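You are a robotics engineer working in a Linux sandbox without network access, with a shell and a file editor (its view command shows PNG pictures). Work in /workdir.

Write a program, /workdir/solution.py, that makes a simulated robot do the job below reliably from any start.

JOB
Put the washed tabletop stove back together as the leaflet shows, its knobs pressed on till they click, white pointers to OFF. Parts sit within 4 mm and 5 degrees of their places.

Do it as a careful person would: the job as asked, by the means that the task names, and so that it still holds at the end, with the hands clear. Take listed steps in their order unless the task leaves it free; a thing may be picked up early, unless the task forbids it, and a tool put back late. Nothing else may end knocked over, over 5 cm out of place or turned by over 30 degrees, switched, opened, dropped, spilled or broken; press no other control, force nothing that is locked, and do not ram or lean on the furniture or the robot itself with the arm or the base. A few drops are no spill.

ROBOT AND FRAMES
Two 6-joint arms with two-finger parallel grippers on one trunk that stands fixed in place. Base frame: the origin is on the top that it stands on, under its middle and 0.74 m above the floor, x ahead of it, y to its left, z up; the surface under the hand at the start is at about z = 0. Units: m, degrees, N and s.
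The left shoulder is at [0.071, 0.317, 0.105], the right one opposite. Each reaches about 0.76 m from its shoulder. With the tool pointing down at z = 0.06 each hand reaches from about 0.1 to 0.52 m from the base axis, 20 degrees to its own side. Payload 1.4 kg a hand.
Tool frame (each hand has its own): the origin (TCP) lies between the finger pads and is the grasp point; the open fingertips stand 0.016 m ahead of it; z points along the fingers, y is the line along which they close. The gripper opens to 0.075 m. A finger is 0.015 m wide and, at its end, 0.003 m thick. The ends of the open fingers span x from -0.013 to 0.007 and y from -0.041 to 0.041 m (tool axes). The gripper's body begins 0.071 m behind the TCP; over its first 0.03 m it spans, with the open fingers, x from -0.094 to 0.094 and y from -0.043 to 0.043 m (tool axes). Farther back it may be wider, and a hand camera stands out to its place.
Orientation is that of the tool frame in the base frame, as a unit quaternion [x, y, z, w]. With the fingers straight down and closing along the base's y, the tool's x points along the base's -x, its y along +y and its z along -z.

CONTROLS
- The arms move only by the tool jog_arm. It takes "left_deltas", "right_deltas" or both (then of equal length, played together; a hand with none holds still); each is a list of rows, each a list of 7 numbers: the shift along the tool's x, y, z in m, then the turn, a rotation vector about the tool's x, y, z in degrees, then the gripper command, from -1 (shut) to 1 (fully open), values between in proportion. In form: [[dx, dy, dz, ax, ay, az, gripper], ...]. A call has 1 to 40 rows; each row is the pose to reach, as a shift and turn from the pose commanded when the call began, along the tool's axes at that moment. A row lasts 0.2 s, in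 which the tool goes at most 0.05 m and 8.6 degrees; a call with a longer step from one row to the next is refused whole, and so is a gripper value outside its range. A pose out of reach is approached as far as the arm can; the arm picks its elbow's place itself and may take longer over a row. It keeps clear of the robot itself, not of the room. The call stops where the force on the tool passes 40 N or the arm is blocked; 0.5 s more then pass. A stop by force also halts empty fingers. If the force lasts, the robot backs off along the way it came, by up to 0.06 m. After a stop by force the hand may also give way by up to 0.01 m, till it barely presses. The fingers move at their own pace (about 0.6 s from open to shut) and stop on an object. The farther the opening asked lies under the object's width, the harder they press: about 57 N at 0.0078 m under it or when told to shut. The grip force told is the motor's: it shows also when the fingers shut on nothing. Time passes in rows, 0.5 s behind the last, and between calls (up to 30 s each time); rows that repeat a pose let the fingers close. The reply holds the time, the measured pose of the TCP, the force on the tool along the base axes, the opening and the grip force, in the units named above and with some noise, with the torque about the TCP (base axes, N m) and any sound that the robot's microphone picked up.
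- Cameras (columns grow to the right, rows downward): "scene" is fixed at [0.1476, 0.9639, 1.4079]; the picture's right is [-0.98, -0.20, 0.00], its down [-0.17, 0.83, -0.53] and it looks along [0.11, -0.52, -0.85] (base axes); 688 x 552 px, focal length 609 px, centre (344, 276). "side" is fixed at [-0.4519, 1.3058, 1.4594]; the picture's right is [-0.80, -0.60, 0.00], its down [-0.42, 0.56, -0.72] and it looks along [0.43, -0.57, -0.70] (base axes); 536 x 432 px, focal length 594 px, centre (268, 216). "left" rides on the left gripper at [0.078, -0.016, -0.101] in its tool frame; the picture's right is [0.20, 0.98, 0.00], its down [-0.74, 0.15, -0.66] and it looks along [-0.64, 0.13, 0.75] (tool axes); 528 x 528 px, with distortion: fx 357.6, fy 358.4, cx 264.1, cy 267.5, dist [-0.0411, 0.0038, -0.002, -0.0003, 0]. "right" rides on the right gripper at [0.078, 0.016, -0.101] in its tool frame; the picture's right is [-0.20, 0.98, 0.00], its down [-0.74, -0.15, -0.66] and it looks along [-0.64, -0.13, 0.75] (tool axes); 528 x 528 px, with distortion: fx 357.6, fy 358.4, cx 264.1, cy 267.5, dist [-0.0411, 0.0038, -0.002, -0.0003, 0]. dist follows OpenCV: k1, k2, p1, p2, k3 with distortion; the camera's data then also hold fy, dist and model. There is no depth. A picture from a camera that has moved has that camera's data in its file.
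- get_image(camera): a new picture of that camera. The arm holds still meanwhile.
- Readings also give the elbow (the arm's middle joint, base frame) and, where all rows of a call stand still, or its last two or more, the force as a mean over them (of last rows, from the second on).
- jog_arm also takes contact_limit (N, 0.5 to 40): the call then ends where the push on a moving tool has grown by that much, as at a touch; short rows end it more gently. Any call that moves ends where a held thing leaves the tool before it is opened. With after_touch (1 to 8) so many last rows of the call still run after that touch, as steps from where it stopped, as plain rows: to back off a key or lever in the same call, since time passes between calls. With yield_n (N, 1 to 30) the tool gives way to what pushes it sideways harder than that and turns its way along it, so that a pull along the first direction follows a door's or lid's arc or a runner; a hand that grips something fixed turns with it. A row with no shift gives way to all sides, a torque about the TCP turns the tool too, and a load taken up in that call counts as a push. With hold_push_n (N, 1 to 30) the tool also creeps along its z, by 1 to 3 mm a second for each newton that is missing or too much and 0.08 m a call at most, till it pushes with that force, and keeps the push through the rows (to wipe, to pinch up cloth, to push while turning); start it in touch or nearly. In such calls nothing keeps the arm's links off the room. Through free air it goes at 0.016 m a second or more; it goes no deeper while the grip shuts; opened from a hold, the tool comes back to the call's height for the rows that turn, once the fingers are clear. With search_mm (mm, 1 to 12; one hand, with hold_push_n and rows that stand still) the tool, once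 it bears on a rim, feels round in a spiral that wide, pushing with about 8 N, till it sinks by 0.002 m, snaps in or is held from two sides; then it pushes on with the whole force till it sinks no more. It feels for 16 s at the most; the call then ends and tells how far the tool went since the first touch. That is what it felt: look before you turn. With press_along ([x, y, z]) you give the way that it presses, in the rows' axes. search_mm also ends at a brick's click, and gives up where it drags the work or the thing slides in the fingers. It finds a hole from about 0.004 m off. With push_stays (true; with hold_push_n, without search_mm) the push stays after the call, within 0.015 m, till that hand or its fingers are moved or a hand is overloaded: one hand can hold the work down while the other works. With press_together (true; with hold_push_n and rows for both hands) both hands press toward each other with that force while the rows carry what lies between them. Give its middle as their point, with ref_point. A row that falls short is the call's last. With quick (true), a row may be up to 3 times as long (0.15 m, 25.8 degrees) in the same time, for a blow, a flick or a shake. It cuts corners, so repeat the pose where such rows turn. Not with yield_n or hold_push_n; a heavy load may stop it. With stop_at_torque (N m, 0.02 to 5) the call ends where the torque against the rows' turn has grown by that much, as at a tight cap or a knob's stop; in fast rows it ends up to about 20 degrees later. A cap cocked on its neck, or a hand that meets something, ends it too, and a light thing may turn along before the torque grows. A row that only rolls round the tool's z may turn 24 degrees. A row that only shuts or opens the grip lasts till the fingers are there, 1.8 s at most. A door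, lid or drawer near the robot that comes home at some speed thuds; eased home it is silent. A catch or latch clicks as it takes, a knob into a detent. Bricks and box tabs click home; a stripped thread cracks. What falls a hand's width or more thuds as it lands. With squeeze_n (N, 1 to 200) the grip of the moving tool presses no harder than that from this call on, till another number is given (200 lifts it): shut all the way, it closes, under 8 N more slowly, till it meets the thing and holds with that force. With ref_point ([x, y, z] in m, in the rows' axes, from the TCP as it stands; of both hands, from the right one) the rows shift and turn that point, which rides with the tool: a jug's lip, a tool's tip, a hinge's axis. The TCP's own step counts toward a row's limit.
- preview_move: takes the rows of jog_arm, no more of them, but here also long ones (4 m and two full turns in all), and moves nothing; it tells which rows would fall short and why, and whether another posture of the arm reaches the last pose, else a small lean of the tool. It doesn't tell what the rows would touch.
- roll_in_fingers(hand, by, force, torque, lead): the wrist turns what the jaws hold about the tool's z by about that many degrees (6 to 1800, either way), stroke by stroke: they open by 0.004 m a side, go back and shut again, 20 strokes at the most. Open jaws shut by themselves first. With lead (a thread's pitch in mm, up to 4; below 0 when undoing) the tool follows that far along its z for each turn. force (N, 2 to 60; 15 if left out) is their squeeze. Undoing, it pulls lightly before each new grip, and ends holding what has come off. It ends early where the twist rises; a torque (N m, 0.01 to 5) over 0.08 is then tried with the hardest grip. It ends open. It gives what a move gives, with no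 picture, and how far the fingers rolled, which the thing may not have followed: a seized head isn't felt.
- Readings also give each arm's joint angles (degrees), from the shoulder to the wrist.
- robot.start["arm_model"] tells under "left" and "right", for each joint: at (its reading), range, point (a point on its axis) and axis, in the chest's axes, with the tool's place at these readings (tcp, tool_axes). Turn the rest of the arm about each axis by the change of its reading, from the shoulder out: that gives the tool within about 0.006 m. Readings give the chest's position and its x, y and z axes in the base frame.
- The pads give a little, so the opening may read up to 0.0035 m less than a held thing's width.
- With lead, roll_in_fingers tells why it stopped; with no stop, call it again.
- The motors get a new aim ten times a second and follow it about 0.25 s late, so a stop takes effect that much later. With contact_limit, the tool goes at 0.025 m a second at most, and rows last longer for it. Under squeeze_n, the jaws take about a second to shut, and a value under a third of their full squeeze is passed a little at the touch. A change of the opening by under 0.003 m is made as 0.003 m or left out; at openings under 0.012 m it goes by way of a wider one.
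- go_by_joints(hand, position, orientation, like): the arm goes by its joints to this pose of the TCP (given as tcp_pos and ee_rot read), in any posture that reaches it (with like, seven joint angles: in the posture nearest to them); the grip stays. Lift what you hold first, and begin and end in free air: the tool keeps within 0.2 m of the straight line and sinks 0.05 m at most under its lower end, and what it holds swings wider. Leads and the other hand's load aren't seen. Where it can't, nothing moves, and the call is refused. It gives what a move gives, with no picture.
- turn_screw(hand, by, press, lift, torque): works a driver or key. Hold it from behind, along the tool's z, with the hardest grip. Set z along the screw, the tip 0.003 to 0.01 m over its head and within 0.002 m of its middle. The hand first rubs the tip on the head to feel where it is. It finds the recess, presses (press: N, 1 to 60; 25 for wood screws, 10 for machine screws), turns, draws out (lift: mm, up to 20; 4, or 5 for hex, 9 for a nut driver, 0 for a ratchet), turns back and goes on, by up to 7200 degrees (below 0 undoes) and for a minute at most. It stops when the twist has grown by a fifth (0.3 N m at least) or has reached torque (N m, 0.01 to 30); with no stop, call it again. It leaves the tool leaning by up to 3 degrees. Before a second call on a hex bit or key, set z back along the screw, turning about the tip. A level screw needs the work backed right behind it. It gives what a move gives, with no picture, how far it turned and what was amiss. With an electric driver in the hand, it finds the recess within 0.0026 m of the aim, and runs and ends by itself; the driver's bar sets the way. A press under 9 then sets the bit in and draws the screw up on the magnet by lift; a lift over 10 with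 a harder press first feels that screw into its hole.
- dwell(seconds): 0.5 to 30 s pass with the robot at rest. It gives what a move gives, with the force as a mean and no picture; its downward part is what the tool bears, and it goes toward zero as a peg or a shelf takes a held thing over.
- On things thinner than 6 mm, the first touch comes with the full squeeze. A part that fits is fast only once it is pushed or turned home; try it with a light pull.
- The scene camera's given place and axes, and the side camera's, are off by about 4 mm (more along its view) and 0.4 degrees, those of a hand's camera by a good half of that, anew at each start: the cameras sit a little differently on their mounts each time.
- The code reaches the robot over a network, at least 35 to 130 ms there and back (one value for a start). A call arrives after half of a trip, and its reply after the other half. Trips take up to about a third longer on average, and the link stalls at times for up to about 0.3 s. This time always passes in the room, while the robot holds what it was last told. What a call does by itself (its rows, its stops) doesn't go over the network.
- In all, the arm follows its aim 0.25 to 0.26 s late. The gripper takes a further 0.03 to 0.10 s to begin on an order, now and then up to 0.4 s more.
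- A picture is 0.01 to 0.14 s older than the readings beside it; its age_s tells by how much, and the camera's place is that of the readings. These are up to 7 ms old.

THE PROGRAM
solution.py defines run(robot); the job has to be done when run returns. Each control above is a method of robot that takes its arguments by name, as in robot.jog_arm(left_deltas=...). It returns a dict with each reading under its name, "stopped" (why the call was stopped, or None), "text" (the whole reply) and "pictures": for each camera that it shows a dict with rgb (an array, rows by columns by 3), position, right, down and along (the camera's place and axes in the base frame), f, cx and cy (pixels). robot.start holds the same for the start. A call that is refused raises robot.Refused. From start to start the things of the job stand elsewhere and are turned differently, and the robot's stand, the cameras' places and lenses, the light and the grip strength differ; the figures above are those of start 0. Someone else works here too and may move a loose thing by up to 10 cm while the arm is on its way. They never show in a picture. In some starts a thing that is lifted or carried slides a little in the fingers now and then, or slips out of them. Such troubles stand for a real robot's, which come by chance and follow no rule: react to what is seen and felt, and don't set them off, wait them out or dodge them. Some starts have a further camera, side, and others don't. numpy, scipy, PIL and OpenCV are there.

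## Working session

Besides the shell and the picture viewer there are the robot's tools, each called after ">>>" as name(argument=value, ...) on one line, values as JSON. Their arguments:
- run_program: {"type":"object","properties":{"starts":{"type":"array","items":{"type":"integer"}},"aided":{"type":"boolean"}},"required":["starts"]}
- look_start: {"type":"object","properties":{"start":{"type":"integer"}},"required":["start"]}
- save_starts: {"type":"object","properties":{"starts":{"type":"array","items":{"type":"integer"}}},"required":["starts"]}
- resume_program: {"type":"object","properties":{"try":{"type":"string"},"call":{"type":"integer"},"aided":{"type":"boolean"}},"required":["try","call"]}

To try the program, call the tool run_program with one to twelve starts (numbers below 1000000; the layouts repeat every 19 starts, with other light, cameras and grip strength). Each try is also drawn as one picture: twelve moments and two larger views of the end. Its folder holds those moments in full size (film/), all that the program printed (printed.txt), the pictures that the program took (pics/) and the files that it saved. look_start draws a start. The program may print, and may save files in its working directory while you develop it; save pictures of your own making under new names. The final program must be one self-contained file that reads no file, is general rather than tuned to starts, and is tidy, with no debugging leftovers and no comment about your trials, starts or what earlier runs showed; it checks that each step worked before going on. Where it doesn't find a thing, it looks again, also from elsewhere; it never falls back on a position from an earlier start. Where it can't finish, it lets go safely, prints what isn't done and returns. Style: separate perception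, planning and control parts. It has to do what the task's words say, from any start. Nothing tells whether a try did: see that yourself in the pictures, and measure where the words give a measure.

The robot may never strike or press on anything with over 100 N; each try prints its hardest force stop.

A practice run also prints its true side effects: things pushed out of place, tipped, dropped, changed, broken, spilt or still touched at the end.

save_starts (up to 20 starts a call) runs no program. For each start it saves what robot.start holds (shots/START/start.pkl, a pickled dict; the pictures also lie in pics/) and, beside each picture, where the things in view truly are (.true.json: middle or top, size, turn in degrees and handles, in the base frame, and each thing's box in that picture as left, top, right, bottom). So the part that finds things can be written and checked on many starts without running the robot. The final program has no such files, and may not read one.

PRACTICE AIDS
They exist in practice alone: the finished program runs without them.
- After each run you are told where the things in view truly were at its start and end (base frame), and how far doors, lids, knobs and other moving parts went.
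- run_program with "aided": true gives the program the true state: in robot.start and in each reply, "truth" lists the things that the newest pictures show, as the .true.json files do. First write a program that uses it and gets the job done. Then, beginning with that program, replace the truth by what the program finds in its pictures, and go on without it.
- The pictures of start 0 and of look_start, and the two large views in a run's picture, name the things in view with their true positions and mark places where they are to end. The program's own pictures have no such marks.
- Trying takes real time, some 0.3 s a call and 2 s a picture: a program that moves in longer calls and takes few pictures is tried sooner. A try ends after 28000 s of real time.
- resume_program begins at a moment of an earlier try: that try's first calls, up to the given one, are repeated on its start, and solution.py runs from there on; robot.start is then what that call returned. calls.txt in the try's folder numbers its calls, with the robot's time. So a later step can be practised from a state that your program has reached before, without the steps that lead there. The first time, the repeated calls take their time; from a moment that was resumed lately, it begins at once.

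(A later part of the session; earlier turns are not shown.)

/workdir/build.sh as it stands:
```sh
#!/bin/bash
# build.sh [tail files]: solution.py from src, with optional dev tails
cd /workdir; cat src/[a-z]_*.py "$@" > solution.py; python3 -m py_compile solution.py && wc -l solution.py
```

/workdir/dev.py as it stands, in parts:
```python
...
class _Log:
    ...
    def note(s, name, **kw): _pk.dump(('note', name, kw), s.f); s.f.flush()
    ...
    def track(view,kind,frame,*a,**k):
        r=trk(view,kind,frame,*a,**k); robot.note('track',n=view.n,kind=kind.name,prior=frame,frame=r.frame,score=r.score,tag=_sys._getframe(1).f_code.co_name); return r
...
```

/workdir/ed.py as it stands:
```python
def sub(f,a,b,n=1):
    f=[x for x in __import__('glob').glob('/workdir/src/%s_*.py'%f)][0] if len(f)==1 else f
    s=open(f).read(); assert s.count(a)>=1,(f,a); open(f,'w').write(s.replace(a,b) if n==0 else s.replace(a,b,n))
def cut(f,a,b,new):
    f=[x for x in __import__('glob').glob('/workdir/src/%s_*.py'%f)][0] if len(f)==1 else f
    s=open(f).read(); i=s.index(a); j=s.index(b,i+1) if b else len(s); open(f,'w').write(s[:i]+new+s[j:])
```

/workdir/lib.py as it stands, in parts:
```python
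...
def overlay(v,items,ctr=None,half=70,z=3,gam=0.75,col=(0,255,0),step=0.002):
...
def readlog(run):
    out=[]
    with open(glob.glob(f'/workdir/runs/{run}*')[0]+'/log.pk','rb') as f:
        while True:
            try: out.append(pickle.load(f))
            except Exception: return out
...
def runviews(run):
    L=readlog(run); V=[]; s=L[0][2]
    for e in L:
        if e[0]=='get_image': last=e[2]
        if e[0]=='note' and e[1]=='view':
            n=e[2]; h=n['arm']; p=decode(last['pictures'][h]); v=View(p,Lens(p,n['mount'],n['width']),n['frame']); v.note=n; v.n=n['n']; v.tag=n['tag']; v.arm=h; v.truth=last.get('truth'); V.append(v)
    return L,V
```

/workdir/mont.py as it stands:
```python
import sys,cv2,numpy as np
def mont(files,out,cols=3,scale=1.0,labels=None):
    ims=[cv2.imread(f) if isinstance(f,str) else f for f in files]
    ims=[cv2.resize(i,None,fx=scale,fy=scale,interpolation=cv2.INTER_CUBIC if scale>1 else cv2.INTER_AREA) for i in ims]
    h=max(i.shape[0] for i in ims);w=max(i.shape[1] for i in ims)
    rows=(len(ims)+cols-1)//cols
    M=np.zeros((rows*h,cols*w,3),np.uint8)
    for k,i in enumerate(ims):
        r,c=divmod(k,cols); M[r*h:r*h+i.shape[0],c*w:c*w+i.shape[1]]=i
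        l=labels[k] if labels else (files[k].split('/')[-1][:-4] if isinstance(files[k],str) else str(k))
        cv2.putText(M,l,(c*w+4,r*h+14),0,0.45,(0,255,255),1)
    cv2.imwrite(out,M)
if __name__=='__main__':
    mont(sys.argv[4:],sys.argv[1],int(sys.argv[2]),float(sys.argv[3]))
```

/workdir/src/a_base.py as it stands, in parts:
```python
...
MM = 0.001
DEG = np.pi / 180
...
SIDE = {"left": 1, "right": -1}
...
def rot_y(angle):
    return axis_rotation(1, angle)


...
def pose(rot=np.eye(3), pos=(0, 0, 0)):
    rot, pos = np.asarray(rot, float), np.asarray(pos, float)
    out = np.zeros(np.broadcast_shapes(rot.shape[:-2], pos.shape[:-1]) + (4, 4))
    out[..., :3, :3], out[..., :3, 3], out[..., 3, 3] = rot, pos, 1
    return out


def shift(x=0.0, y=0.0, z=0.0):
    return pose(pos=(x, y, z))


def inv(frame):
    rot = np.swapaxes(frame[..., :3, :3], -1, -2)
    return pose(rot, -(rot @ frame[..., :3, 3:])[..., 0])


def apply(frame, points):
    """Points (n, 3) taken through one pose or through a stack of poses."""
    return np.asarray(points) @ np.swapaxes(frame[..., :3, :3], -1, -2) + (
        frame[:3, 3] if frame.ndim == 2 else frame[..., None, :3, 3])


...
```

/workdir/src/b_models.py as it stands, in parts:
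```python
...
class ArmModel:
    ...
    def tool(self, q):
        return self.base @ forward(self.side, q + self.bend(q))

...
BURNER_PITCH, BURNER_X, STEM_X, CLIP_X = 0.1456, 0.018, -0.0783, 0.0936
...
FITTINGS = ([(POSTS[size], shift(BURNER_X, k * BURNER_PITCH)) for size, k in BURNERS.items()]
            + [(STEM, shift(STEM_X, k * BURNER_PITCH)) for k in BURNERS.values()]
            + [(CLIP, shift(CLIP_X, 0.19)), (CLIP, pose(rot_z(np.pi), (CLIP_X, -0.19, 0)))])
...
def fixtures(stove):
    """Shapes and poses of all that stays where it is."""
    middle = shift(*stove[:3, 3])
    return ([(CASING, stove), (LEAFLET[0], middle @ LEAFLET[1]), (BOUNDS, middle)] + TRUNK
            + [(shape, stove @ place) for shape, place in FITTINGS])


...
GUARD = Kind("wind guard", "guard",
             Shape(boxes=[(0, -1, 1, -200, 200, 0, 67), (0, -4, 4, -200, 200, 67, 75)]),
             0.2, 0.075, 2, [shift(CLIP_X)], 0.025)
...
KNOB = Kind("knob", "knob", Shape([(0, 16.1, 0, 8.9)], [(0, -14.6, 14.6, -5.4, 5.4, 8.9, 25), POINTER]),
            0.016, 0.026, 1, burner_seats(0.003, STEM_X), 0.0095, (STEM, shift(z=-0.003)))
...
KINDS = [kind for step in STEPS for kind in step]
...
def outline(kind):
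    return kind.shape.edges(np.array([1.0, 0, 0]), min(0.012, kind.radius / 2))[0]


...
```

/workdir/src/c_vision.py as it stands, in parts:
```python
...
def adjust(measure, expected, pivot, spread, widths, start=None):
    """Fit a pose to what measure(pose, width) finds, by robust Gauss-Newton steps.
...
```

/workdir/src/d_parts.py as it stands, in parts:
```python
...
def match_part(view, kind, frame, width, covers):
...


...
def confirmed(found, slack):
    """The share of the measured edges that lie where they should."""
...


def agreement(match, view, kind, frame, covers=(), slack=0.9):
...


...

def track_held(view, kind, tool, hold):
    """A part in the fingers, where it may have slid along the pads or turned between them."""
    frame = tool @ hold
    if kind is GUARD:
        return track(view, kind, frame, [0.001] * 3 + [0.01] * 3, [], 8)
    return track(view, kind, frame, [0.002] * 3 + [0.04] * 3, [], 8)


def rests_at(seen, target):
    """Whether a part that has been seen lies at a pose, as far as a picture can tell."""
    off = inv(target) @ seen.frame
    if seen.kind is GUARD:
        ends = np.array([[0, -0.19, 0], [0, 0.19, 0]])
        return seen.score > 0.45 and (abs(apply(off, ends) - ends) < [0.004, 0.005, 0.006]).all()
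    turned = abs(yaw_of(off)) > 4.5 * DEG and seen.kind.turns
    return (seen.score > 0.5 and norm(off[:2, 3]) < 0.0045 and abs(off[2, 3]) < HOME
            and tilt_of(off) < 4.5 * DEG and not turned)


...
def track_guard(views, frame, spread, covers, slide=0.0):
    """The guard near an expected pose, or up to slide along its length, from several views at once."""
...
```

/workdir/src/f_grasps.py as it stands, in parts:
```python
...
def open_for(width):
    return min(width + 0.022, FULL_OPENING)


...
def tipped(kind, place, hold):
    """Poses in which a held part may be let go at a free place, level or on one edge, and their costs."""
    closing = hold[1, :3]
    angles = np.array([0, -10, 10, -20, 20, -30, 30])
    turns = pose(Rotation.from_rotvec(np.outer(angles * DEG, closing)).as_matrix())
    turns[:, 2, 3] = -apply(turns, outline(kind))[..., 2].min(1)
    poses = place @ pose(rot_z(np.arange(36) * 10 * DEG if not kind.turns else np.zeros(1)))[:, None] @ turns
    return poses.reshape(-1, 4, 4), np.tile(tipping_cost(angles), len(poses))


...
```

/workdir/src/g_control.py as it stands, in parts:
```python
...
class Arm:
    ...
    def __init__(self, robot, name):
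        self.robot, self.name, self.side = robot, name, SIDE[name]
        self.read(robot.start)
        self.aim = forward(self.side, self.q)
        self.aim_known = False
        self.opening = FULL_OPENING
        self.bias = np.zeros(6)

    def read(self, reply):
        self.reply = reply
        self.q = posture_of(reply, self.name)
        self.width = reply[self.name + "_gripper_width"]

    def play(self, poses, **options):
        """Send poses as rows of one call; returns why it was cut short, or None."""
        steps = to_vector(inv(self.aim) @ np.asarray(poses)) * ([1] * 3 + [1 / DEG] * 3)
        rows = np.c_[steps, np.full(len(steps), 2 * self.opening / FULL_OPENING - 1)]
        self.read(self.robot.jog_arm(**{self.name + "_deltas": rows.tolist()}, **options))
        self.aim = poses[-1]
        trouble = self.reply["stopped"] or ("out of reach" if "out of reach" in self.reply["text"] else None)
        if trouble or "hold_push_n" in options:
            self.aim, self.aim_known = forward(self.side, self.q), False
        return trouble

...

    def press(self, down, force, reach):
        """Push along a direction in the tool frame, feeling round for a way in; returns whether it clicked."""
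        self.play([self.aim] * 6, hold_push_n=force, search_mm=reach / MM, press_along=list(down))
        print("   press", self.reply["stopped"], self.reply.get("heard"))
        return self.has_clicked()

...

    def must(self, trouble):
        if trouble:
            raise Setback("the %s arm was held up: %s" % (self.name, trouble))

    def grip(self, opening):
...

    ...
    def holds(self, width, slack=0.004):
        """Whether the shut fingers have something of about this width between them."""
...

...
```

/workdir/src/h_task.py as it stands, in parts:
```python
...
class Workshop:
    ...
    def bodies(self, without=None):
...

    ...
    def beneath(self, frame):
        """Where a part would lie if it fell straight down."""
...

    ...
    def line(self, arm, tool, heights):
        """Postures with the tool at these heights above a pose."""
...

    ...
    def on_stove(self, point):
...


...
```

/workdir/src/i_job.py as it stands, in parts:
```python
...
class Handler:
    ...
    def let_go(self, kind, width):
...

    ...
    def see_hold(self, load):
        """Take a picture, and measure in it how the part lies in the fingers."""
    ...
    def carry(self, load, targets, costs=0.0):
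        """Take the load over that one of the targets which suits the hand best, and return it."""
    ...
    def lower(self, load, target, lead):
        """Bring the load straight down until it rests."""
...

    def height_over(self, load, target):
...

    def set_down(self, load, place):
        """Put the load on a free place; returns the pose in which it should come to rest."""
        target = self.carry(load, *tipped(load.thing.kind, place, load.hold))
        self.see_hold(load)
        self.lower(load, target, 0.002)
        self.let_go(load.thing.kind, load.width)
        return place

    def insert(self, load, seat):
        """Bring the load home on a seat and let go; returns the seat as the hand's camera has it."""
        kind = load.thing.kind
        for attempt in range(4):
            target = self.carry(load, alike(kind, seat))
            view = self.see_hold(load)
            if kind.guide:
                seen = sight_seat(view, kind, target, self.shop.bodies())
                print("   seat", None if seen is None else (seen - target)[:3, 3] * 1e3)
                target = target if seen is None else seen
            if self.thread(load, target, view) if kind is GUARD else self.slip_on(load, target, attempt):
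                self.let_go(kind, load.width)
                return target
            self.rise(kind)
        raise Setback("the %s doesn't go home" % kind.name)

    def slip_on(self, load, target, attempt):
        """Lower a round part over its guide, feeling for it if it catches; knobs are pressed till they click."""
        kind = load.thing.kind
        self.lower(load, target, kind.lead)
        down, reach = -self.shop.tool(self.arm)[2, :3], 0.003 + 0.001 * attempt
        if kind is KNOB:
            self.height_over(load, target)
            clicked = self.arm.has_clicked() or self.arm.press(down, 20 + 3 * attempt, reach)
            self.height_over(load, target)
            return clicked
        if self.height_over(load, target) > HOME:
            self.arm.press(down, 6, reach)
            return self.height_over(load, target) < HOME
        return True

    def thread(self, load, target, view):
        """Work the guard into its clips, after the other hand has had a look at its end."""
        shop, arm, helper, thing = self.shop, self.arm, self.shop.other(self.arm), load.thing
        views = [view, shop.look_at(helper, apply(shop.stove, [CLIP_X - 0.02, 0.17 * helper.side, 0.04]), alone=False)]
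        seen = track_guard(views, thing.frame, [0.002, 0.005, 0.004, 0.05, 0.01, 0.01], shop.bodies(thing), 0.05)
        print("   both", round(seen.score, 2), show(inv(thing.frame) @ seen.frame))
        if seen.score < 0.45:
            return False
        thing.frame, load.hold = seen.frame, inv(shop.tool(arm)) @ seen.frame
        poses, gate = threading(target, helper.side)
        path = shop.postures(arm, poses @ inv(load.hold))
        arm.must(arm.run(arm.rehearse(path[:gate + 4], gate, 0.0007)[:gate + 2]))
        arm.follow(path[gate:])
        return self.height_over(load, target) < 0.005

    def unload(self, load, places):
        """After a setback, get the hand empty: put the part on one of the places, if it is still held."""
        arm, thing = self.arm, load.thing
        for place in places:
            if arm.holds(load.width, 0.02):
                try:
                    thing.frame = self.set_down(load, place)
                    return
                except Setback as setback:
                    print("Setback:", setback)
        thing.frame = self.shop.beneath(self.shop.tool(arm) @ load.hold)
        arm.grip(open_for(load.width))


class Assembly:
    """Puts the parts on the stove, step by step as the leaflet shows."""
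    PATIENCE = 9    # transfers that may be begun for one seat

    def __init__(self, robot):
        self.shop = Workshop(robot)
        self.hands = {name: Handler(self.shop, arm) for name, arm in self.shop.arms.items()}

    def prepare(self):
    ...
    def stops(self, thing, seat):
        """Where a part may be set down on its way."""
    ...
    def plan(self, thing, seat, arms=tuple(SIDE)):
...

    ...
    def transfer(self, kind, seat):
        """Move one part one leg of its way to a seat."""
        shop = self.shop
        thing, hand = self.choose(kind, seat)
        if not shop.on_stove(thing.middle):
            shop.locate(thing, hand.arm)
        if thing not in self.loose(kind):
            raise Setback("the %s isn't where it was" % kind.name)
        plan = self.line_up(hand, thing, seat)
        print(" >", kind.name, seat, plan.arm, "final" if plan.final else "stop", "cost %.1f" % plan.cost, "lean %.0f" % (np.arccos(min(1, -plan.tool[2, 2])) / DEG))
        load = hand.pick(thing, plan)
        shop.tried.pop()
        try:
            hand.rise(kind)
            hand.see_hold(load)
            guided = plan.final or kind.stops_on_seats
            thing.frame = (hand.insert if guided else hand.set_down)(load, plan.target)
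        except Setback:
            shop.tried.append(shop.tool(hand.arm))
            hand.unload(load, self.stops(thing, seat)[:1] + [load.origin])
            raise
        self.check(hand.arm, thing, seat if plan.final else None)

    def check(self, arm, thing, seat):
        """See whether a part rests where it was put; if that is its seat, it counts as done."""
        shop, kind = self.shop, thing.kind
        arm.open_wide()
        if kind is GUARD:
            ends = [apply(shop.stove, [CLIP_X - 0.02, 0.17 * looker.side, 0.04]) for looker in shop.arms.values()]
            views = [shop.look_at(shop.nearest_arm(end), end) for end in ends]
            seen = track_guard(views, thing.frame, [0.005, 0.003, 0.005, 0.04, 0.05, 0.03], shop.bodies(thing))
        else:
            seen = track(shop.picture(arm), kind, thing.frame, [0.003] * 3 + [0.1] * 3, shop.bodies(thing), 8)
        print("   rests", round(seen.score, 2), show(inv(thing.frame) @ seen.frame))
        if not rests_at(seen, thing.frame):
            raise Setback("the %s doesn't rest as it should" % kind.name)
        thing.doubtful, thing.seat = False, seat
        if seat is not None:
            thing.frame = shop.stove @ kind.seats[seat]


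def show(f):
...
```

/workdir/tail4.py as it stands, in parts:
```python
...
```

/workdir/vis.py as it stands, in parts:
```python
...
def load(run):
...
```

>>> run_program(starts=[57,28], aided=true)

```text
start 57: the program ran to its end; ended at 1546 s after 637 calls; force stops 0; side effects: none; picture: runs/015_start57/film.png
truly, at the start (base frame, m): green tabletop stove middle [0.32, 0.1, 0.04], turned -90.0 degrees; drip bowl middle [0.554, -0.3, 0.017], turned -91.0 degrees; large flame ring middle [0.47, 0.488, 0.019], turned -89.0 degrees; large flame cover middle [0.341, -0.281, 0.017], turned -92.0 degrees; pot support middle [0.342, 0.61, 0.033], turned -89.0 degrees; drip bowl middle [0.439, -0.482, 0.017], turned 80.0 degrees; small flame ring middle [0.559, 0.394, 0.019], turned 81.0 degrees; small flame cover middle [0.316, -0.391, 0.017], turned 162.0 degrees; pot support middle [0.346, 0.45, 0.033], turned -89.0 degrees; drip bowl middle [0.203, -0.478, 0.017], turned 87.0 degrees; medium flame ring middle [0.488, 0.378, 0.019], turned 156.0 degrees; medium flame cover middle [0.257, -0.288, 0.017], turned 9.0 degrees; pot support middle [0.536, 0.667, 0.031], turned -87.0 degrees; wind guard middle [0.388, -0.198, 0.048], turned -2.0 degrees; red stove knob middle [0.22, 0.461, 0.023], turned 124.0 degrees; red stove knob middle [0.147, 0.467, 0.013], turned -36.0 degrees
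truly, at the end (base frame, m): green tabletop stove middle [0.32, 0.1, 0.04], turned -90.0 degrees; drip bowl middle [0.331, 0.101, 0.062], turned -75.0 degrees; large flame ring middle [0.331, 0.245, 0.076], turned -121.0 degrees; large flame cover middle [0.331, 0.245, 0.085], turned 19.0 degrees; pot support middle [0.331, -0.044, 0.078], turned -180.0 degrees; drip bowl middle [0.331, 0.245, 0.062], turned -162.0 degrees; small flame ring middle [0.33, 0.1, 0.076], turned 32.0 degrees; small flame cover middle [0.33, 0.101, 0.085], turned -116.0 degrees; pot support middle [0.331, 0.102, 0.078], turned 180.0 degrees; drip bowl middle [0.331, -0.045, 0.062], turned -167.0 degrees; medium flame ring middle [0.331, -0.046, 0.076], turned 43.0 degrees; medium flame cover middle [0.33, -0.045, 0.085], turned 50.0 degrees; pot support middle [0.331, 0.245, 0.078], turned 180.0 degrees; wind guard middle [0.407, 0.1, 0.093], turned 90.0 degrees; red stove knob middle [0.235, 0.1, 0.071], turned -92.0 degrees; red stove knob middle [0.235, -0.045, 0.071], turned -91.0 degrees
637 cpu 134 clock 1546.3

start 28: the program ran to its end; ended at 1939 s after 725 calls; force stops 0; side effects: none; picture: runs/015_start28/film.png
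truly, at the start (base frame, m): green tabletop stove middle [0.27, 0.05, 0.04], turned -90.0 degrees; drip bowl middle [0.486, -0.31, 0.017], turned 140.0 degrees; large flame ring middle [0.491, 0.318, 0.019], turned 29.0 degrees; large flame cover middle [0.336, -0.291, 0.017], turned -116.0 degrees; pot support middle [0.237, 0.584, 0.033], turned 135.0 degrees; drip bowl middle [0.407, -0.542, 0.016], turned -143.0 degrees; small flame ring middle [0.531, 0.415, 0.015], turned 89.0 degrees; small flame cover middle [0.243, -0.355, 0.017], turned -89.0 degrees; pot support middle [0.274, 0.357, 0.033], turned 87.0 degrees; drip bowl middle [0.218, -0.476, 0.017], turned -149.0 degrees; medium flame ring middle [0.397, 0.436, 0.019], turned -55.0 degrees; medium flame cover middle [0.212, -0.285, 0.017], turned -89.0 degrees; pot support middle [0.485, 0.601, 0.031], turned -16.0 degrees; wind guard middle [0.346, -0.219, 0.048], turned 1.0 degrees; red stove knob middle [0.113, 0.519, 0.013], turned -83.0 degrees; red stove knob middle [0.115, 0.444, 0.013], turned -65.0 degrees
truly, at the end (base frame, m): green tabletop stove middle [0.27, 0.05, 0.04], turned -90.0 degrees; drip bowl middle [0.281, 0.051, 0.062], turned -163.0 degrees; large flame ring middle [0.281, 0.196, 0.076], turned -1.0 degrees; large flame cover middle [0.281, 0.196, 0.085], turned -114.0 degrees; pot support middle [0.281, 0.052, 0.078], turned 0.0 degrees; drip bowl middle [0.281, 0.196, 0.062], turned -28.0 degrees; small flame ring middle [0.281, 0.05, 0.076], turned 39.0 degrees; small flame cover middle [0.281, 0.05, 0.085], turned -7.0 degrees; pot support middle [0.281, -0.095, 0.078], turned 0.0 degrees; drip bowl middle [0.281, -0.094, 0.062], turned -57.0 degrees; medium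 flame ring middle [0.281, -0.096, 0.076], turned -144.0 degrees; medium flame cover middle [0.28, -0.096, 0.085], turned 24.0 degrees; pot support middle [0.281, 0.196, 0.078], turned -90.0 degrees; wind guard middle [0.357, 0.049, 0.093], turned 90.0 degrees; red stove knob middle [0.185, 0.195, 0.071], turned -91.0 degrees; red stove knob middle [0.185, -0.095, 0.071], turned -90.0 degrees
211 Setback: no small flame ring is within reach
492 Setback: the wind guard doesn't rest as it should
619 Setback: the knob doesn't go home
725 cpu 187 clock 1938.8
```

View /workdir/runs/015_start57/film.png

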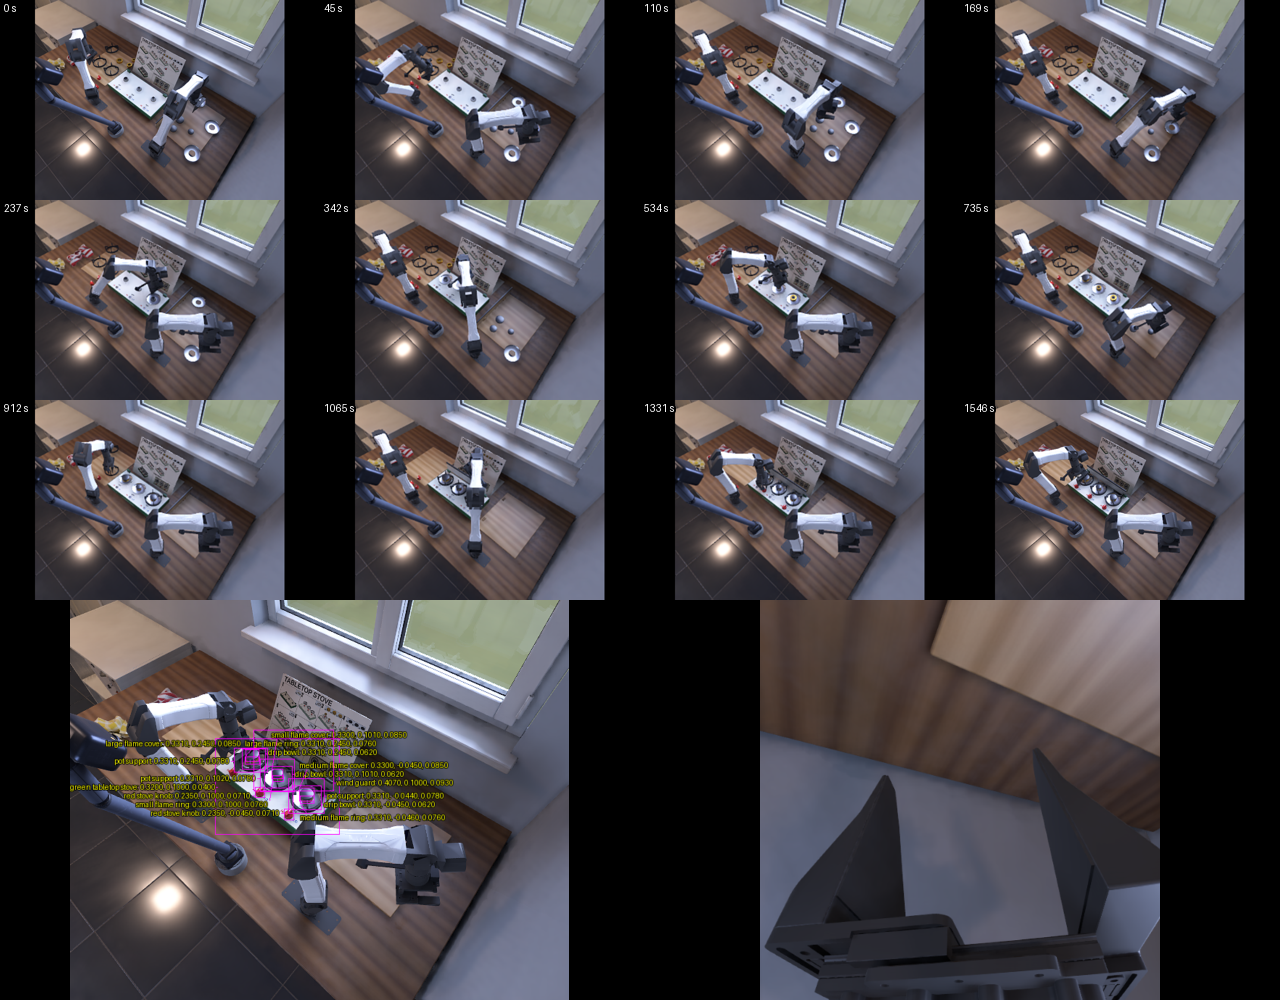

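```bash
cd /workdir; grep -v "reach\|  under" runs/015_start28/dev.txt | sed -n '/small flame ring/,$p' | awk 'NR<12 || /guard|knob|both|press|Setback/ || $1>470' | cut -c1-110
```

```text
 70  lacking ['small flame ring'] 15
 75  > drip bowl 0 right final cost 3.3 lean 16
 86    hold 0.63 [ 0.  -1.1 -1.   0.2  0.6  0.1]
 89    hold 0.65 [-1.  -1.7 -0.4 -0.1  0.5  0. ]
 98    down [ 0.7 -0.4  0.3 -0.5 -0.2  0. ]
102    rests 0.63 [-0.7 -0.6  1.3 -0.2 -1.2  0.8]
106  > drip bowl 1 right final cost 2.0 lean 8
113    hold 0.71 [-0.3 -1.6  0.1  0.4  0.1 -0.3]
115    hold 0.66 [ 0.1 -0.9  0.4  0.2 -1.  -0. ]
124    down [ 1.  -0.1  1.4 -0.1  0.  -0.2]
128    rests 0.69 [ 1.  -0.6 -0.1  1.5 -1.2 -0.6]
455    guard [ 347.5 -220.6   11.4] 0.7089874807912755
457  > wind guard 0 right final cost 3.4 lean 30
472    both 0.72 [-0.1  1.6 -1.7 -0.2 -0.3 -0. ]
483    down [-1.8  2.4 -0.2  0.5  0.2 -0.2]
492    rests 0.59 [ 5.1  0.1 -0.4  0.3 -2.2  0.1]
492 Setback: the wind guard doesn't rest as it should
497    guard [357.3  50.2  53.2] 0.7621260693143379
499  > wind guard 0 left final cost 2.7 lean 24
512    hold 0.93 [ 0.5  0.1 -0.4  0.2 -0.6 -0. ]
514    hold 0.93 [-0.1  0.1 -0.4  0.2  0.  -0.1]
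516    both 0.7 [ 0.4 -0.3  3.3 -0.8  0.3  0.2]
527    down [-0.3 -0.2 -0.3 -0.2  0.1  0. ]
536    rests 0.77 [ 1.3  1.3  2.2 -0.1  1.5  0.2]
541  > knob 2 left final cost 1.8 lean 16
550    hold 0.79 [-0.3  0.8 -0.  -0.2  0.4 -0.4]
552    hold 0.76 [ 0.1 -0.8 -0.2 -0.5  0.1  1. ]
552    seat [-0.1  0.1  0.3]
561    down [ 0.4 -0.7  1.2 -0.4  0.1 -0.1]
562    press None None
562    down [ 2.8 -0.6 -0.4 -0.4 -0.6 -1.6]
566    hold 0.8 [-0.7  0.2  1.   0.5  0.5  0.6]
566    seat [-0.7 -0.1  0.2]
575    down [ 0.  -0.1  2.4 -0.4 -0.3  0. ]
576    press None None
576    down [ 1.3 -0.9  0.8 -0.6 -1.5 -0.6]
580    hold 0.81 [-0.6  0.1  0.2  0.2  0.1 -0. ]
580    seat [1.2 0.9 0.4]
589    down [-0.4  1.3 10.2 -1.2 -0.4 -0.2]
590    press None None
590    down [ 1.1  1.2  9.5 -2.8 -2.5 -0.2]
594    hold 0.81 [ 0.2  0.   0.2 -0.2  0.1  0.1]
594    seat [1.2 0.9 0.3]
603    down [-0.9 -0.9  2.6 -0.2  0.1  0.1]
604    press None None
604    down [-2.1 -1.8  1.1 -1.2 -1.6 -0.3]
608    hold 0.8 [ 0.4 -0.1 -0.8 -0.1 -0.   0.3]
619 Setback: the knob doesn't go home
624  > knob 2 right final cost 1.8 lean 12
633    hold 0.85 [ 0.2  0.9  0.3  0.  -0.1  0.3]
635    hold 0.84 [ 0.1 -0.3  0.  -0.1  0.1  0.1]
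635    seat [ 1.7 -0.4 -0.1]
644    down [-0.9  0.6  0.8  0.  -0.   0.1]
645   STOP 645 stopped in row 6 (right hand): it sank and bears again, or is held from two sides; the commande
645    press stopped in row 6 (right hand): it sank and bears again, or is held from two sides; the commanded 
645    down [-0.3  0.2 -0.  -0.2 -0.2  0.1]
649    rests 0.84 [-0.6  0.6 -0.2  0.2  0.2 -0.2]
657  > knob 1 left final cost 0.3 lean 0
666    hold 0.84 [ 0.7  0.7  0.3 -0.2  0.2  0.2]
668    hold 0.84 [ 0.  -0.5 -0.4 -0.2 -0.1  0.6]
668    seat [-0.1 -1.   0. ]
677    down [ 0.2 -0.4  1.2 -0.1 -0.2  0. ]
678    press None None
678    down [ 0.9 -0.9  0.4 -0.6  0.  -0.5]
682    hold 0.85 [-0.1  0.3 -0.1  0.2 -0.   0.2]
682    seat [-0.2  0.1  0. ]
691    down [-0.1 -1.4  1.  -0.3 -0.1 -0.2]
692   STOP 692 stopped in row 6 (left hand): it sank and bears again, or is held from two sides; the commanded
692    press stopped in row 6 (left hand): it sank and bears again, or is held from two sides; the commanded p
692    down [ 0.8 -0.3  0.1 -0.3  0.2 -0.1]
696    rests 0.84 [ 2.   0.4  0.4  0.3 -1.2  1.4]
701  > knob 0 left final cost 0.3 lean 0
708    hold 0.79 [ 0.2  0.3  0.1 -0.3  0.1 -0. ]
711    hold 0.83 [ 0.2  0.2 -0.7  0.2 -0.   1.2]
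711    seat [-0.4 -0.9 -0.1]
720    down [ 0.3 -0.5  1.1 -0.2 -0.4 -0.1]
721   STOP 721 stopped in row 6 (left hand): it sank and bears again, or is held from two sides; the commanded
721    press stopped in row 6 (left hand): it sank and bears again, or is held from two sides; the commanded p
721    down [ 0.4 -0.1  0.1 -0.3 -0.2  0. ]
725    rests 0.88 [ 0.7  0.8  0.3 -0.4  0.5 -0.4]
725 cpu 187 clock 1938.8
```

```bash
cd /workdir; for d in runs/014* runs/015*; do echo $d $(stat -c '%w' $d/dev.txt | cut -c12-19) $(stat -c '%y' $d/dev.txt | cut -c12-19) $(stat -c '%y' $d/film.png | cut -c12-19) $(ls $d/pics | wc -l); done
cat > t.py <<'E'
from lib import *
for run in ('015_start28','015_start57','012'):
  L=readlog(run); n=0
  for e in L:
    if e[0] in('note','refused','start'): continue
    n+=1
    if e[0]=='jog_arm' and 'hold_push_n' in e[1]:
        h='left' if 'left_deltas' in e[1] else 'right'
        print(run,n,h,e[1]['hold_push_n'],round(e[2]['clock']-last['clock'],1),e[2][h+'_ft_force'],last[h+'_ft_force'],e[2].get('heard'), e[2]['text'][:330].replace('\n',' ') if run=='015_start28' and n<650 else '')
    if 'clock' in e[2]: last=e[2]
E
python3 t.py
```

```text
runs/014_start28 00:36:54 01:09:21 00:00:00 556
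runs/014_start45 00:36:48 00:48:06 00:00:00 236
runs/014_start46 00:36:54 00:51:05 00:00:00 312
runs/014_start57 00:36:55 00:48:42 00:00:00 242
runs/015_start28 01:11:12 01:47:51 00:00:00 312
runs/015_start57 01:11:12 01:38:15 00:00:00 266
015_start28 562 left 20 17.5 [-3.2, 3.9, 11.7] [1.8, -5.2, 3.1] None clock: 1471.0 left_tcp_pos: [0.1797, -0.107, 0.0945] left_ee_rot: [0.035, 0.983, -0.015, 0.178] left_ft_force: [-3.2, 3.9, 11.7] left_mean force: [-0.82, 2.43, 10.4] left_wrist_torque: [0.2, 0.08, 0.08] left_gripper_width: 0.0111 left_grip_force: 49.7 left_joint angles: [75.7, 30.3, 0.0, 72.1, 69.8, 109.2, 70.3] left_elbow: [0.0
015_start28 576 left 23 17.3 [-0.4, 3.6, 10.5] [1.9, -6.2, 4.5] None clock: 1520.8 left_tcp_pos: [0.1776, -0.1074, 0.0949] left_ee_rot: [0.03, 0.981, -0.021, 0.19] left_ft_force: [-0.4, 3.6, 10.5] left_mean force: [-0.72, 1.88, 10.51] left_wrist_torque: [0.2, 0.02, 0.02] left_gripper_width: 0.0111 left_grip_force: 50.2 left_joint angles: [76.5, 29.3, 0.0, 73.8, 68.5, 110.4, 71.4] left_elbow: [0.0
015_start28 590 left 26 17.3 [-0.4, -1.9, 11.6] [1.4, -4.4, 6.4] None clock: 1568.2 left_tcp_pos: [0.1795, -0.1033, 0.1038] left_ee_rot: [0.022, 0.979, -0.041, 0.2] left_ft_force: [-0.4, -1.9, 11.6] left_mean force: [-1.2, 2.26, 10.98] left_wrist_torque: [0.2, 0.04, -0.01] left_gripper_width: 0.0111 left_grip_force: 49.9 left_joint angles: [76.3, 25.6, 0.0, 77.4, 65.8, 110.9, 71.6] left_elbow: [0.
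015_start28 604 left 29 17.2 [0.5, -1.7, 12.6] [1.5, -3.5, 3.6] None clock: 1614.8 left_tcp_pos: [0.1762, -0.1073, 0.095] left_ee_rot: [0.027, 0.981, -0.026, 0.193] left_ft_force: [0.5, -1.7, 12.6] left_mean force: [-1.39, 2.03, 10.61] left_wrist_torque: [0.21, 0.1, -0.09] left_gripper_width: 0.0111 left_grip_force: 49.3 left_joint angles: [76.7, 28.5, 0.0, 74.9, 67.6, 110.6, 71.8] left_elbow: [0
015_start28 645 right 20 9.5 [0.0, -0.9, 0.3] [0.0, -0.1, 6.0] snap clock: 1723.9 left_tcp_pos: [0.1243, 0.5375, 0.2034] left_ee_rot: [-0.603, 0.785, 0.088, 0.108] left_ft_force: [-0.9, 0.1, 0.4] left_mean force: [0.12, -0.5, 0.5] left_wrist_torque: [-0.01, 0.02, -0.03] left_gripper_width: 0.033 left_grip_force: 0.1 left_joint angles: [-74.6, -8.1, 0.0, 93.4, 78.7, 90.6, 0.4] left_elbow: [0.0551
015_start28 678 left 20 17.2 [0.1, 3.6, 10.0] [1.6, -1.4, 5.1] None 
015_start28 692 left 23 9.9 [-1.3, 1.2, -1.1] [0.9, -2.0, 5.7] snap 
015_start28 721 left 20 5.8 [1.6, -0.7, -0.3] [1.5, -1.4, 7.4] snap 
015_start57 301 left 6 6.0 [0.0, -0.3, -0.2] [4.8, 0.6, 9.6] None 
015_start57 505 left 20 16.9 [1.8, -0.6, 10.9] [4.0, -4.2, 5.7] None 
015_start57 519 left 23 11.7 [-0.6, 0.0, 1.0] [3.8, -4.0, 2.8] snap 
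015_start57 568 left 20 16.9 [-0.5, 0.8, 9.0] [2.3, -0.6, 6.5] None 
015_start57 582 left 23 11.0 [0.4, -0.9, 0.9] [1.4, -0.6, 5.4] snap 
015_start57 633 left 20 10.1 [1.2, -0.2, 1.5] [2.2, 0.2, 6.0] snap 
012 161 right 20 2.8 [1.0, 0.9, 0.2] [3.0, 1.5, 13.2] snap 
012 194 left 20 16.8 [-1.4, -1.7, 12.5] [-1.5, -2.0, 9.2] None 
012 243 left 20 17.3 [0.2, 0.1, 1.5] [3.0, -0.1, 13.5] snap 
```

```bash
cd /workdir; cat > t.py <<'E'
from lib import *
L,V=runviews('015_start28'); ims=[]
for v in V:
    if 484<v.n<493 or 528<v.n<537:
        S=v.note['stove']; print(v.n,v.tag,v.arm,v.eye,[ (t['centre'],t['yaw'],t['tilt']) for t in v.truth if 'guard' in t['name']])
        ims.append(overlay(v,[(GUARD.shape,S@GUARD.seats[0])]+[(s,S@p,(255,0,0)) for s,p in FITTINGS[-2:]],z=1.4,step=0.006))
mont(ims,'v/a.png',2)
E
python3 t.py
```

```text
489 look_at left [0.26 0.23 0.25] [([0.356, 0.051, 0.093], 90.0, 1)]
492 look_at right [ 0.26 -0.16  0.26] [([0.356, 0.051, 0.093], 90.0, 1)]
533 look_at left [0.25 0.23 0.26] [([0.357, 0.05, 0.093], 90.0, 0)]
536 look_at right [ 0.26 -0.16  0.25] [([0.357, 0.05, 0.093], 90.0, 0)]
```

View /workdir/v/a.png

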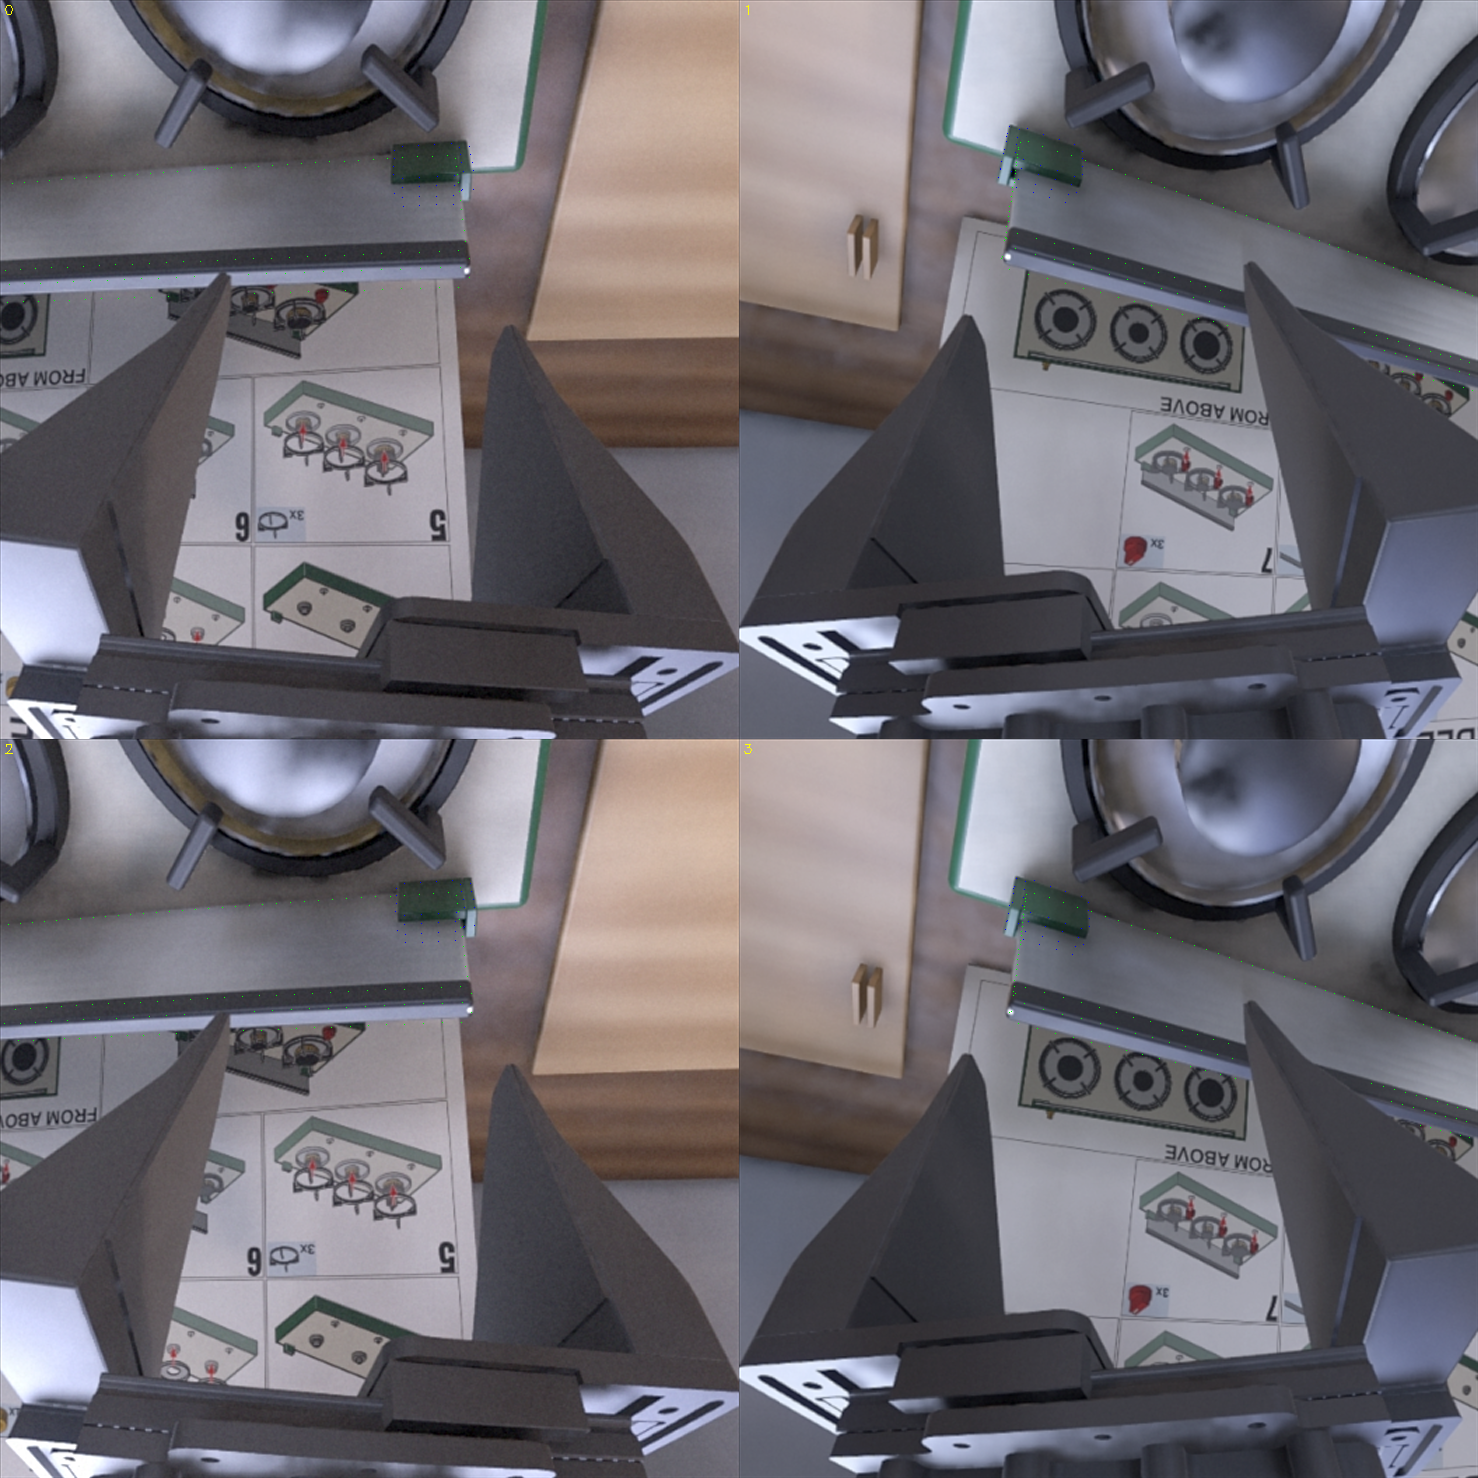

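```bash
cd /workdir; cat > t.py <<'E'
from lib import *
for run in ('015_start28','015_start57'):
  L,V=runviews(run); G=[v for v in V if v.tag=='look_at' and any(k=='wind guard' and abs(f[0,3]-v.note['stove'][0,3]-CLIP_X)<0.003 and s is None for k,f,s in v.note['things'])]
  for a,b in zip(G,G[1:]):
    if a.arm==b.arm or b.n-a.n>6: continue
    S=b.note['stove']; K={k.name:k for k in KINDS}; cov=fixtures(S)+[(K[k].shape,f) for k,f,s in b.note['things'] if k!='wind guard']
    F=S@GUARD.seats[0]
    meas=lambda t,w: np.vstack([match_part(v,GUARD,t,w,cov) for v in (a,b)])
    for d in (0,0.007,-0.007):
     for sp in ([0.005, 0.003, 0.005, 0.04, 0.05, 0.03],[0.001,0.002,0.001,0.003,0.02,0.004]):
      for w in ((12, 8, 5, 3, 2, 1.2, 1),(5, 3, 2, 1.2, 1),(2,1.2,1)):
        if d and w[0]>5: continue
        E=F@shift(d); f=adjust(meas,E,E@shift(z=0.075),sp,w)[0]; print(run,b.n,d,sp[0],w[0],round(confirmed(meas(f,1.1),1.1),2),[round(agreement(match_part,v,GUARD,f,cov,1.1),2) for v in (a,b)],show(inv(E)@f))
    if run.endswith('28'): break
E
python3 t.py
```

```text
015_start28 492 0 0.005 12 0.59 [np.float64(0.57), np.float64(0.59)] [-5.1 -0.2 -0.4 -0.3  2.2  0.1]
015_start28 492 0 0.005 5 0.57 [np.float64(0.57), np.float64(0.56)] [-7.2 -0.4  0.2 -0.5  3.5  0. ]
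015_start28 492 0 0.005 2 0.54 [np.float64(0.51), np.float64(0.56)] [-2.4  0.3  1.4  0.1 -0.1 -0.1]
015_start28 492 0 0.001 12 0.72 [np.float64(0.64), np.float64(0.78)] [-0.   0.3 -1.5 -0.1 -1.1  0.3]
015_start28 492 0 0.001 5 0.72 [np.float64(0.64), np.float64(0.78)] [-0.   0.3 -1.5 -0.1 -1.1  0.3]
015_start28 492 0 0.001 2 0.58 [np.float64(0.38), np.float64(0.76)] [ 0.7  0.6 -0.7  0.1 -1.  -0. ]
015_start28 492 0.007 0.005 5 0.56 [np.float64(0.5), np.float64(0.62)] [-7.   1.3 -1.2  0.4  5.4  0.6]
015_start28 492 0.007 0.005 2 0.54 [np.float64(0.45), np.float64(0.62)] [ 1.3  1.8 -1.   0.5 -1.5  0.7]
015_start28 492 0.007 0.001 5 0.47 [np.float64(0.41), np.float64(0.51)] [-2.6  1.1 -0.5 -0.   1.2  0.2]
015_start28 492 0.007 0.001 2 0.45 [np.float64(0.42), np.float64(0.48)] [-0.4  1.2 -0.6 -0.1 -0.3  0.2]
015_start28 492 -0.007 0.005 5 0.44 [np.float64(0.43), np.float64(0.44)] [ 1.9 -0.9 -0.  -0.6 -2.6  0. ]
015_start28 492 -0.007 0.005 2 0.43 [np.float64(0.42), np.float64(0.44)] [ 1.7 -0.8  0.1 -0.5 -2.5  0.1]
015_start28 492 -0.007 0.001 5 0.43 [np.float64(0.42), np.float64(0.43)] [ 2.2 -0.3 -0.8 -0.1 -2.3  0.3]
015_start28 492 -0.007 0.001 2 0.41 [np.float64(0.39), np.float64(0.42)] [ 1.2 -0.4 -0.8 -0.1 -1.6  0.3]
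015_start57 483 0 0.005 12 0.73 [np.float64(0.64), np.float64(0.79)] [-2.3 -1.   4.  -0.2 -1.6 -0. ]
015_start57 483 0 0.005 5 0.73 [np.float64(0.64), np.float64(0.79)] [-2.2 -0.9  4.  -0.2 -1.6 -0. ]
015_start57 483 0 0.005 2 0.73 [np.float64(0.64), np.float64(0.79)] [-2.2 -0.9  4.  -0.2 -1.6 -0. ]
015_start57 483 0 0.001 12 0.71 [np.float64(0.63), np.float64(0.75)] [-0.5 -0.3  0.3  0.  -0.7  0.1]
015_start57 483 0 0.001 5 0.71 [np.float64(0.64), np.float64(0.76)] [-0.5 -0.3  0.3  0.  -0.7  0.1]
015_start57 483 0 0.001 2 0.71 [np.float64(0.64), np.float64(0.76)] [-0.5 -0.3  0.3  0.  -0.7  0.1]
015_start57 483 0.007 0.005 5 0.5 [np.float64(0.41), np.float64(0.58)] [ 0.2  2.1  0.7  1.7 -0.6  1.4]
015_start57 483 0.007 0.005 2 0.49 [np.float64(0.37), np.float64(0.58)] [ 2.6  0.9 -0.6  0.4 -1.5  0.4]
015_start57 483 0.007 0.001 5 0.45 [np.float64(0.36), np.float64(0.52)] [ 1.4  0.4 -0.  -0.  -0.9  0.1]
015_start57 483 0.007 0.001 2 0.45 [np.float64(0.36), np.float64(0.52)] [ 1.3  0.4 -0.  -0.  -0.8  0.1]
015_start57 483 -0.007 0.005 5 0.47 [np.float64(0.39), np.float64(0.52)] [-0.  -1.3  4.5 -0.1 -2.2  0.1]
015_start57 483 -0.007 0.005 2 0.48 [np.float64(0.4), np.float64(0.53)] [-1.6 -0.7  5.7  0.5 -1.8  0.5]
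015_start57 483 -0.007 0.001 5 0.45 [np.float64(0.36), np.float64(0.51)] [ 1.6 -0.9  0.9 -0.  -1.4  0.1]
015_start57 483 -0.007 0.001 2 0.42 [np.float64(0.32), np.float64(0.49)] [ 0.6 -0.9  0.7 -0.  -0.7  0.2]
```

```bash
cd /workdir; cat > t.py <<'E'
from ed import *
# control: remember clicks, plain press
sub('g','''        self.width = reply[self.name + "_gripper_width"]
''','''        self.width = reply[self.name + "_gripper_width"]
        self.clicked |= any(sound in str(reply.get("heard")) for sound in ("snap", "click"))
''')
sub('g','''        self.robot, self.name, self.side = robot, name, SIDE[name]
''','''        self.robot, self.name, self.side = robot, name, SIDE[name]
        self.clicked = False
''')
cut('g','    def press(','    def must(','''    def press(self, down, force):
        """Push straight along a direction in the tool frame."""
        self.play([self.aim] * 12, hold_push_n=force, press_along=list(down))
        print("   press", self.reply["stopped"], self.reply.get("heard"))

    def feel_round(self, down, reach):
        """Push gently along a direction in the tool frame, circling until the load sinks in."""
        self.play([self.aim] * 6, hold_push_n=6, search_mm=reach / MM, press_along=list(down))
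        print("   feel", self.reply["stopped"], self.reply.get("heard"))

''')
cut('i','    def slip_on(','    def thread(','''    def slip_on(self, load, target, attempt):
        """Lower a round part over its guide, feeling for it if it catches; knobs are pressed till they click."""
        arm, kind = self.arm, load.thing.kind
        arm.clicked = False
        self.lower(load, target, kind.lead)
        down = -self.shop.tool(arm)[2, :3]
        if self.height_over(load, target) > kind.lead / 2:
            arm.feel_round(down, 0.003 + 0.001 * attempt)
        if self.height_over(load, target) > kind.lead / 2:
            return False
        for force in (22, 30) if kind is KNOB else ():
            if not arm.clicked:
                arm.press(down, force)
        return arm.clicked or kind is not KNOB

''')
cut('i','    def set_down(','    def insert(','''    def set_down(self, load, place, look=True):
        """Put the load on a free place; returns the pose in which it should come to rest."""
        target = self.carry(load, *tipped(load.thing.kind, place, load.hold))
        if look:
            self.see_hold(load)
        self.lower(load, target, 0.002)
        self.let_go(load.thing.kind, load.width)
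        return place

    def put(self, load, place, final=False):
        """Bring the load to its seat or to a stop; returns the pose in which it should rest."""
        guided = final or (load.thing.kind.stops_on_seats and self.shop.on_stove(place[:3, 3]))
        return self.insert(load, place) if guided else self.set_down(load, place)

''')
cut('i','    def unload(','class Assembly','''    def unload(self, load, stops):
        """After a setback, get the hand empty: a part that is still held goes to a stop or back."""
        arm, thing = self.arm, load.thing
        ways = [functools.partial(self.put, load, stop) for stop in stops[:1]]
        ways += [functools.partial(self.set_down, load, load.origin, look) for look in (True, False)]
        for way in ways + [functools.partial(self.touch_down, load)]:
            if arm.holds(load.width, 0.02):
                try:
                    thing.frame = way()
                    return
                except Setback as setback:
                    print("Setback:", setback)
        thing.frame = self.shop.beneath(self.shop.tool(arm) @ load.hold)
        arm.grip(open_for(load.width))

    def touch_down(self, load):
        """Lower the load where it is until it meets something, and let go."""
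        shop, arm = self.shop, self.arm
        frame = shop.tool(arm) @ load.hold
        drop = apply(frame, outline(load.thing.kind))[:, 2].min() - shop.beneath(frame)[2, 3]
        arm.run(shop.line(arm, shop.tool(arm), np.linspace(0, -drop, 12)), contact_limit=10)
        frame = shop.tool(arm) @ load.hold
        self.let_go(load.thing.kind, load.width)
        return frame


''')
sub('i','''            guided = plan.final or kind.stops_on_seats
            thing.frame = (hand.insert if guided else hand.set_down)(load, plan.target)
''','''            thing.frame = hand.put(load, plan.target, plan.final)
''')
sub('i','self.stops(thing, seat)[:1] + [load.origin])','self.stops(thing, seat))')
sub('f','angles = np.array([0, -10, 10, -20, 20, -30, 30])','angles = np.array([0] if kind is GUARD else [0, -10, 10, -20, 20, -30, 30])')
sub('i','''            seen = track_guard(views, thing.frame, [0.005, 0.003, 0.005, 0.04, 0.05, 0.03], shop.bodies(thing))
''','''            seen = track_guard(views, thing.frame, [0.005, 0.003, 0.005, 0.04, 0.05, 0.03], shop.bodies(thing))
            home = track_guard(views, thing.frame, [0.001, 0.002, 0.001, 0.003, 0.02, 0.004], shop.bodies(thing))
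            seen = home if home.score > seen.score - 0.06 else seen
''')
cut('d','def track_held(','def rests_at(','''def track_held(view, kind, tool, hold):
    """A part in the fingers, where it may have slid along the pads or turned between them."""
    spread = [0.001] * 3 + [0.01] * 3 if kind is GUARD else [0.002] * 3 + [0.04] * 3
    seen = track(view, kind, tool @ hold, spread, [], 8)
    if seen.score < 0.55:
        tips = shift(z=0.01)
        slides = [shift(z=-drop) @ tool @ tips @ pose(rot_y(turn * DEG)) @ inv(tips) @ hold
                  for drop in (0, 0.005, 0.01) for turn in range(-40, 41, 8)]
        slides.sort(key=lambda frame: -agreement(match_part, view, kind, frame, [], 3))
        for frame in slides[:6]:
            slid = track(view, kind, frame, spread, [], 8)
            seen = slid if slid.score > seen.score + 0.05 else seen
    return seen


''')
E
python3 t.py; ./build.sh dev.py tail4.py
```

```text
2226 solution.py
```

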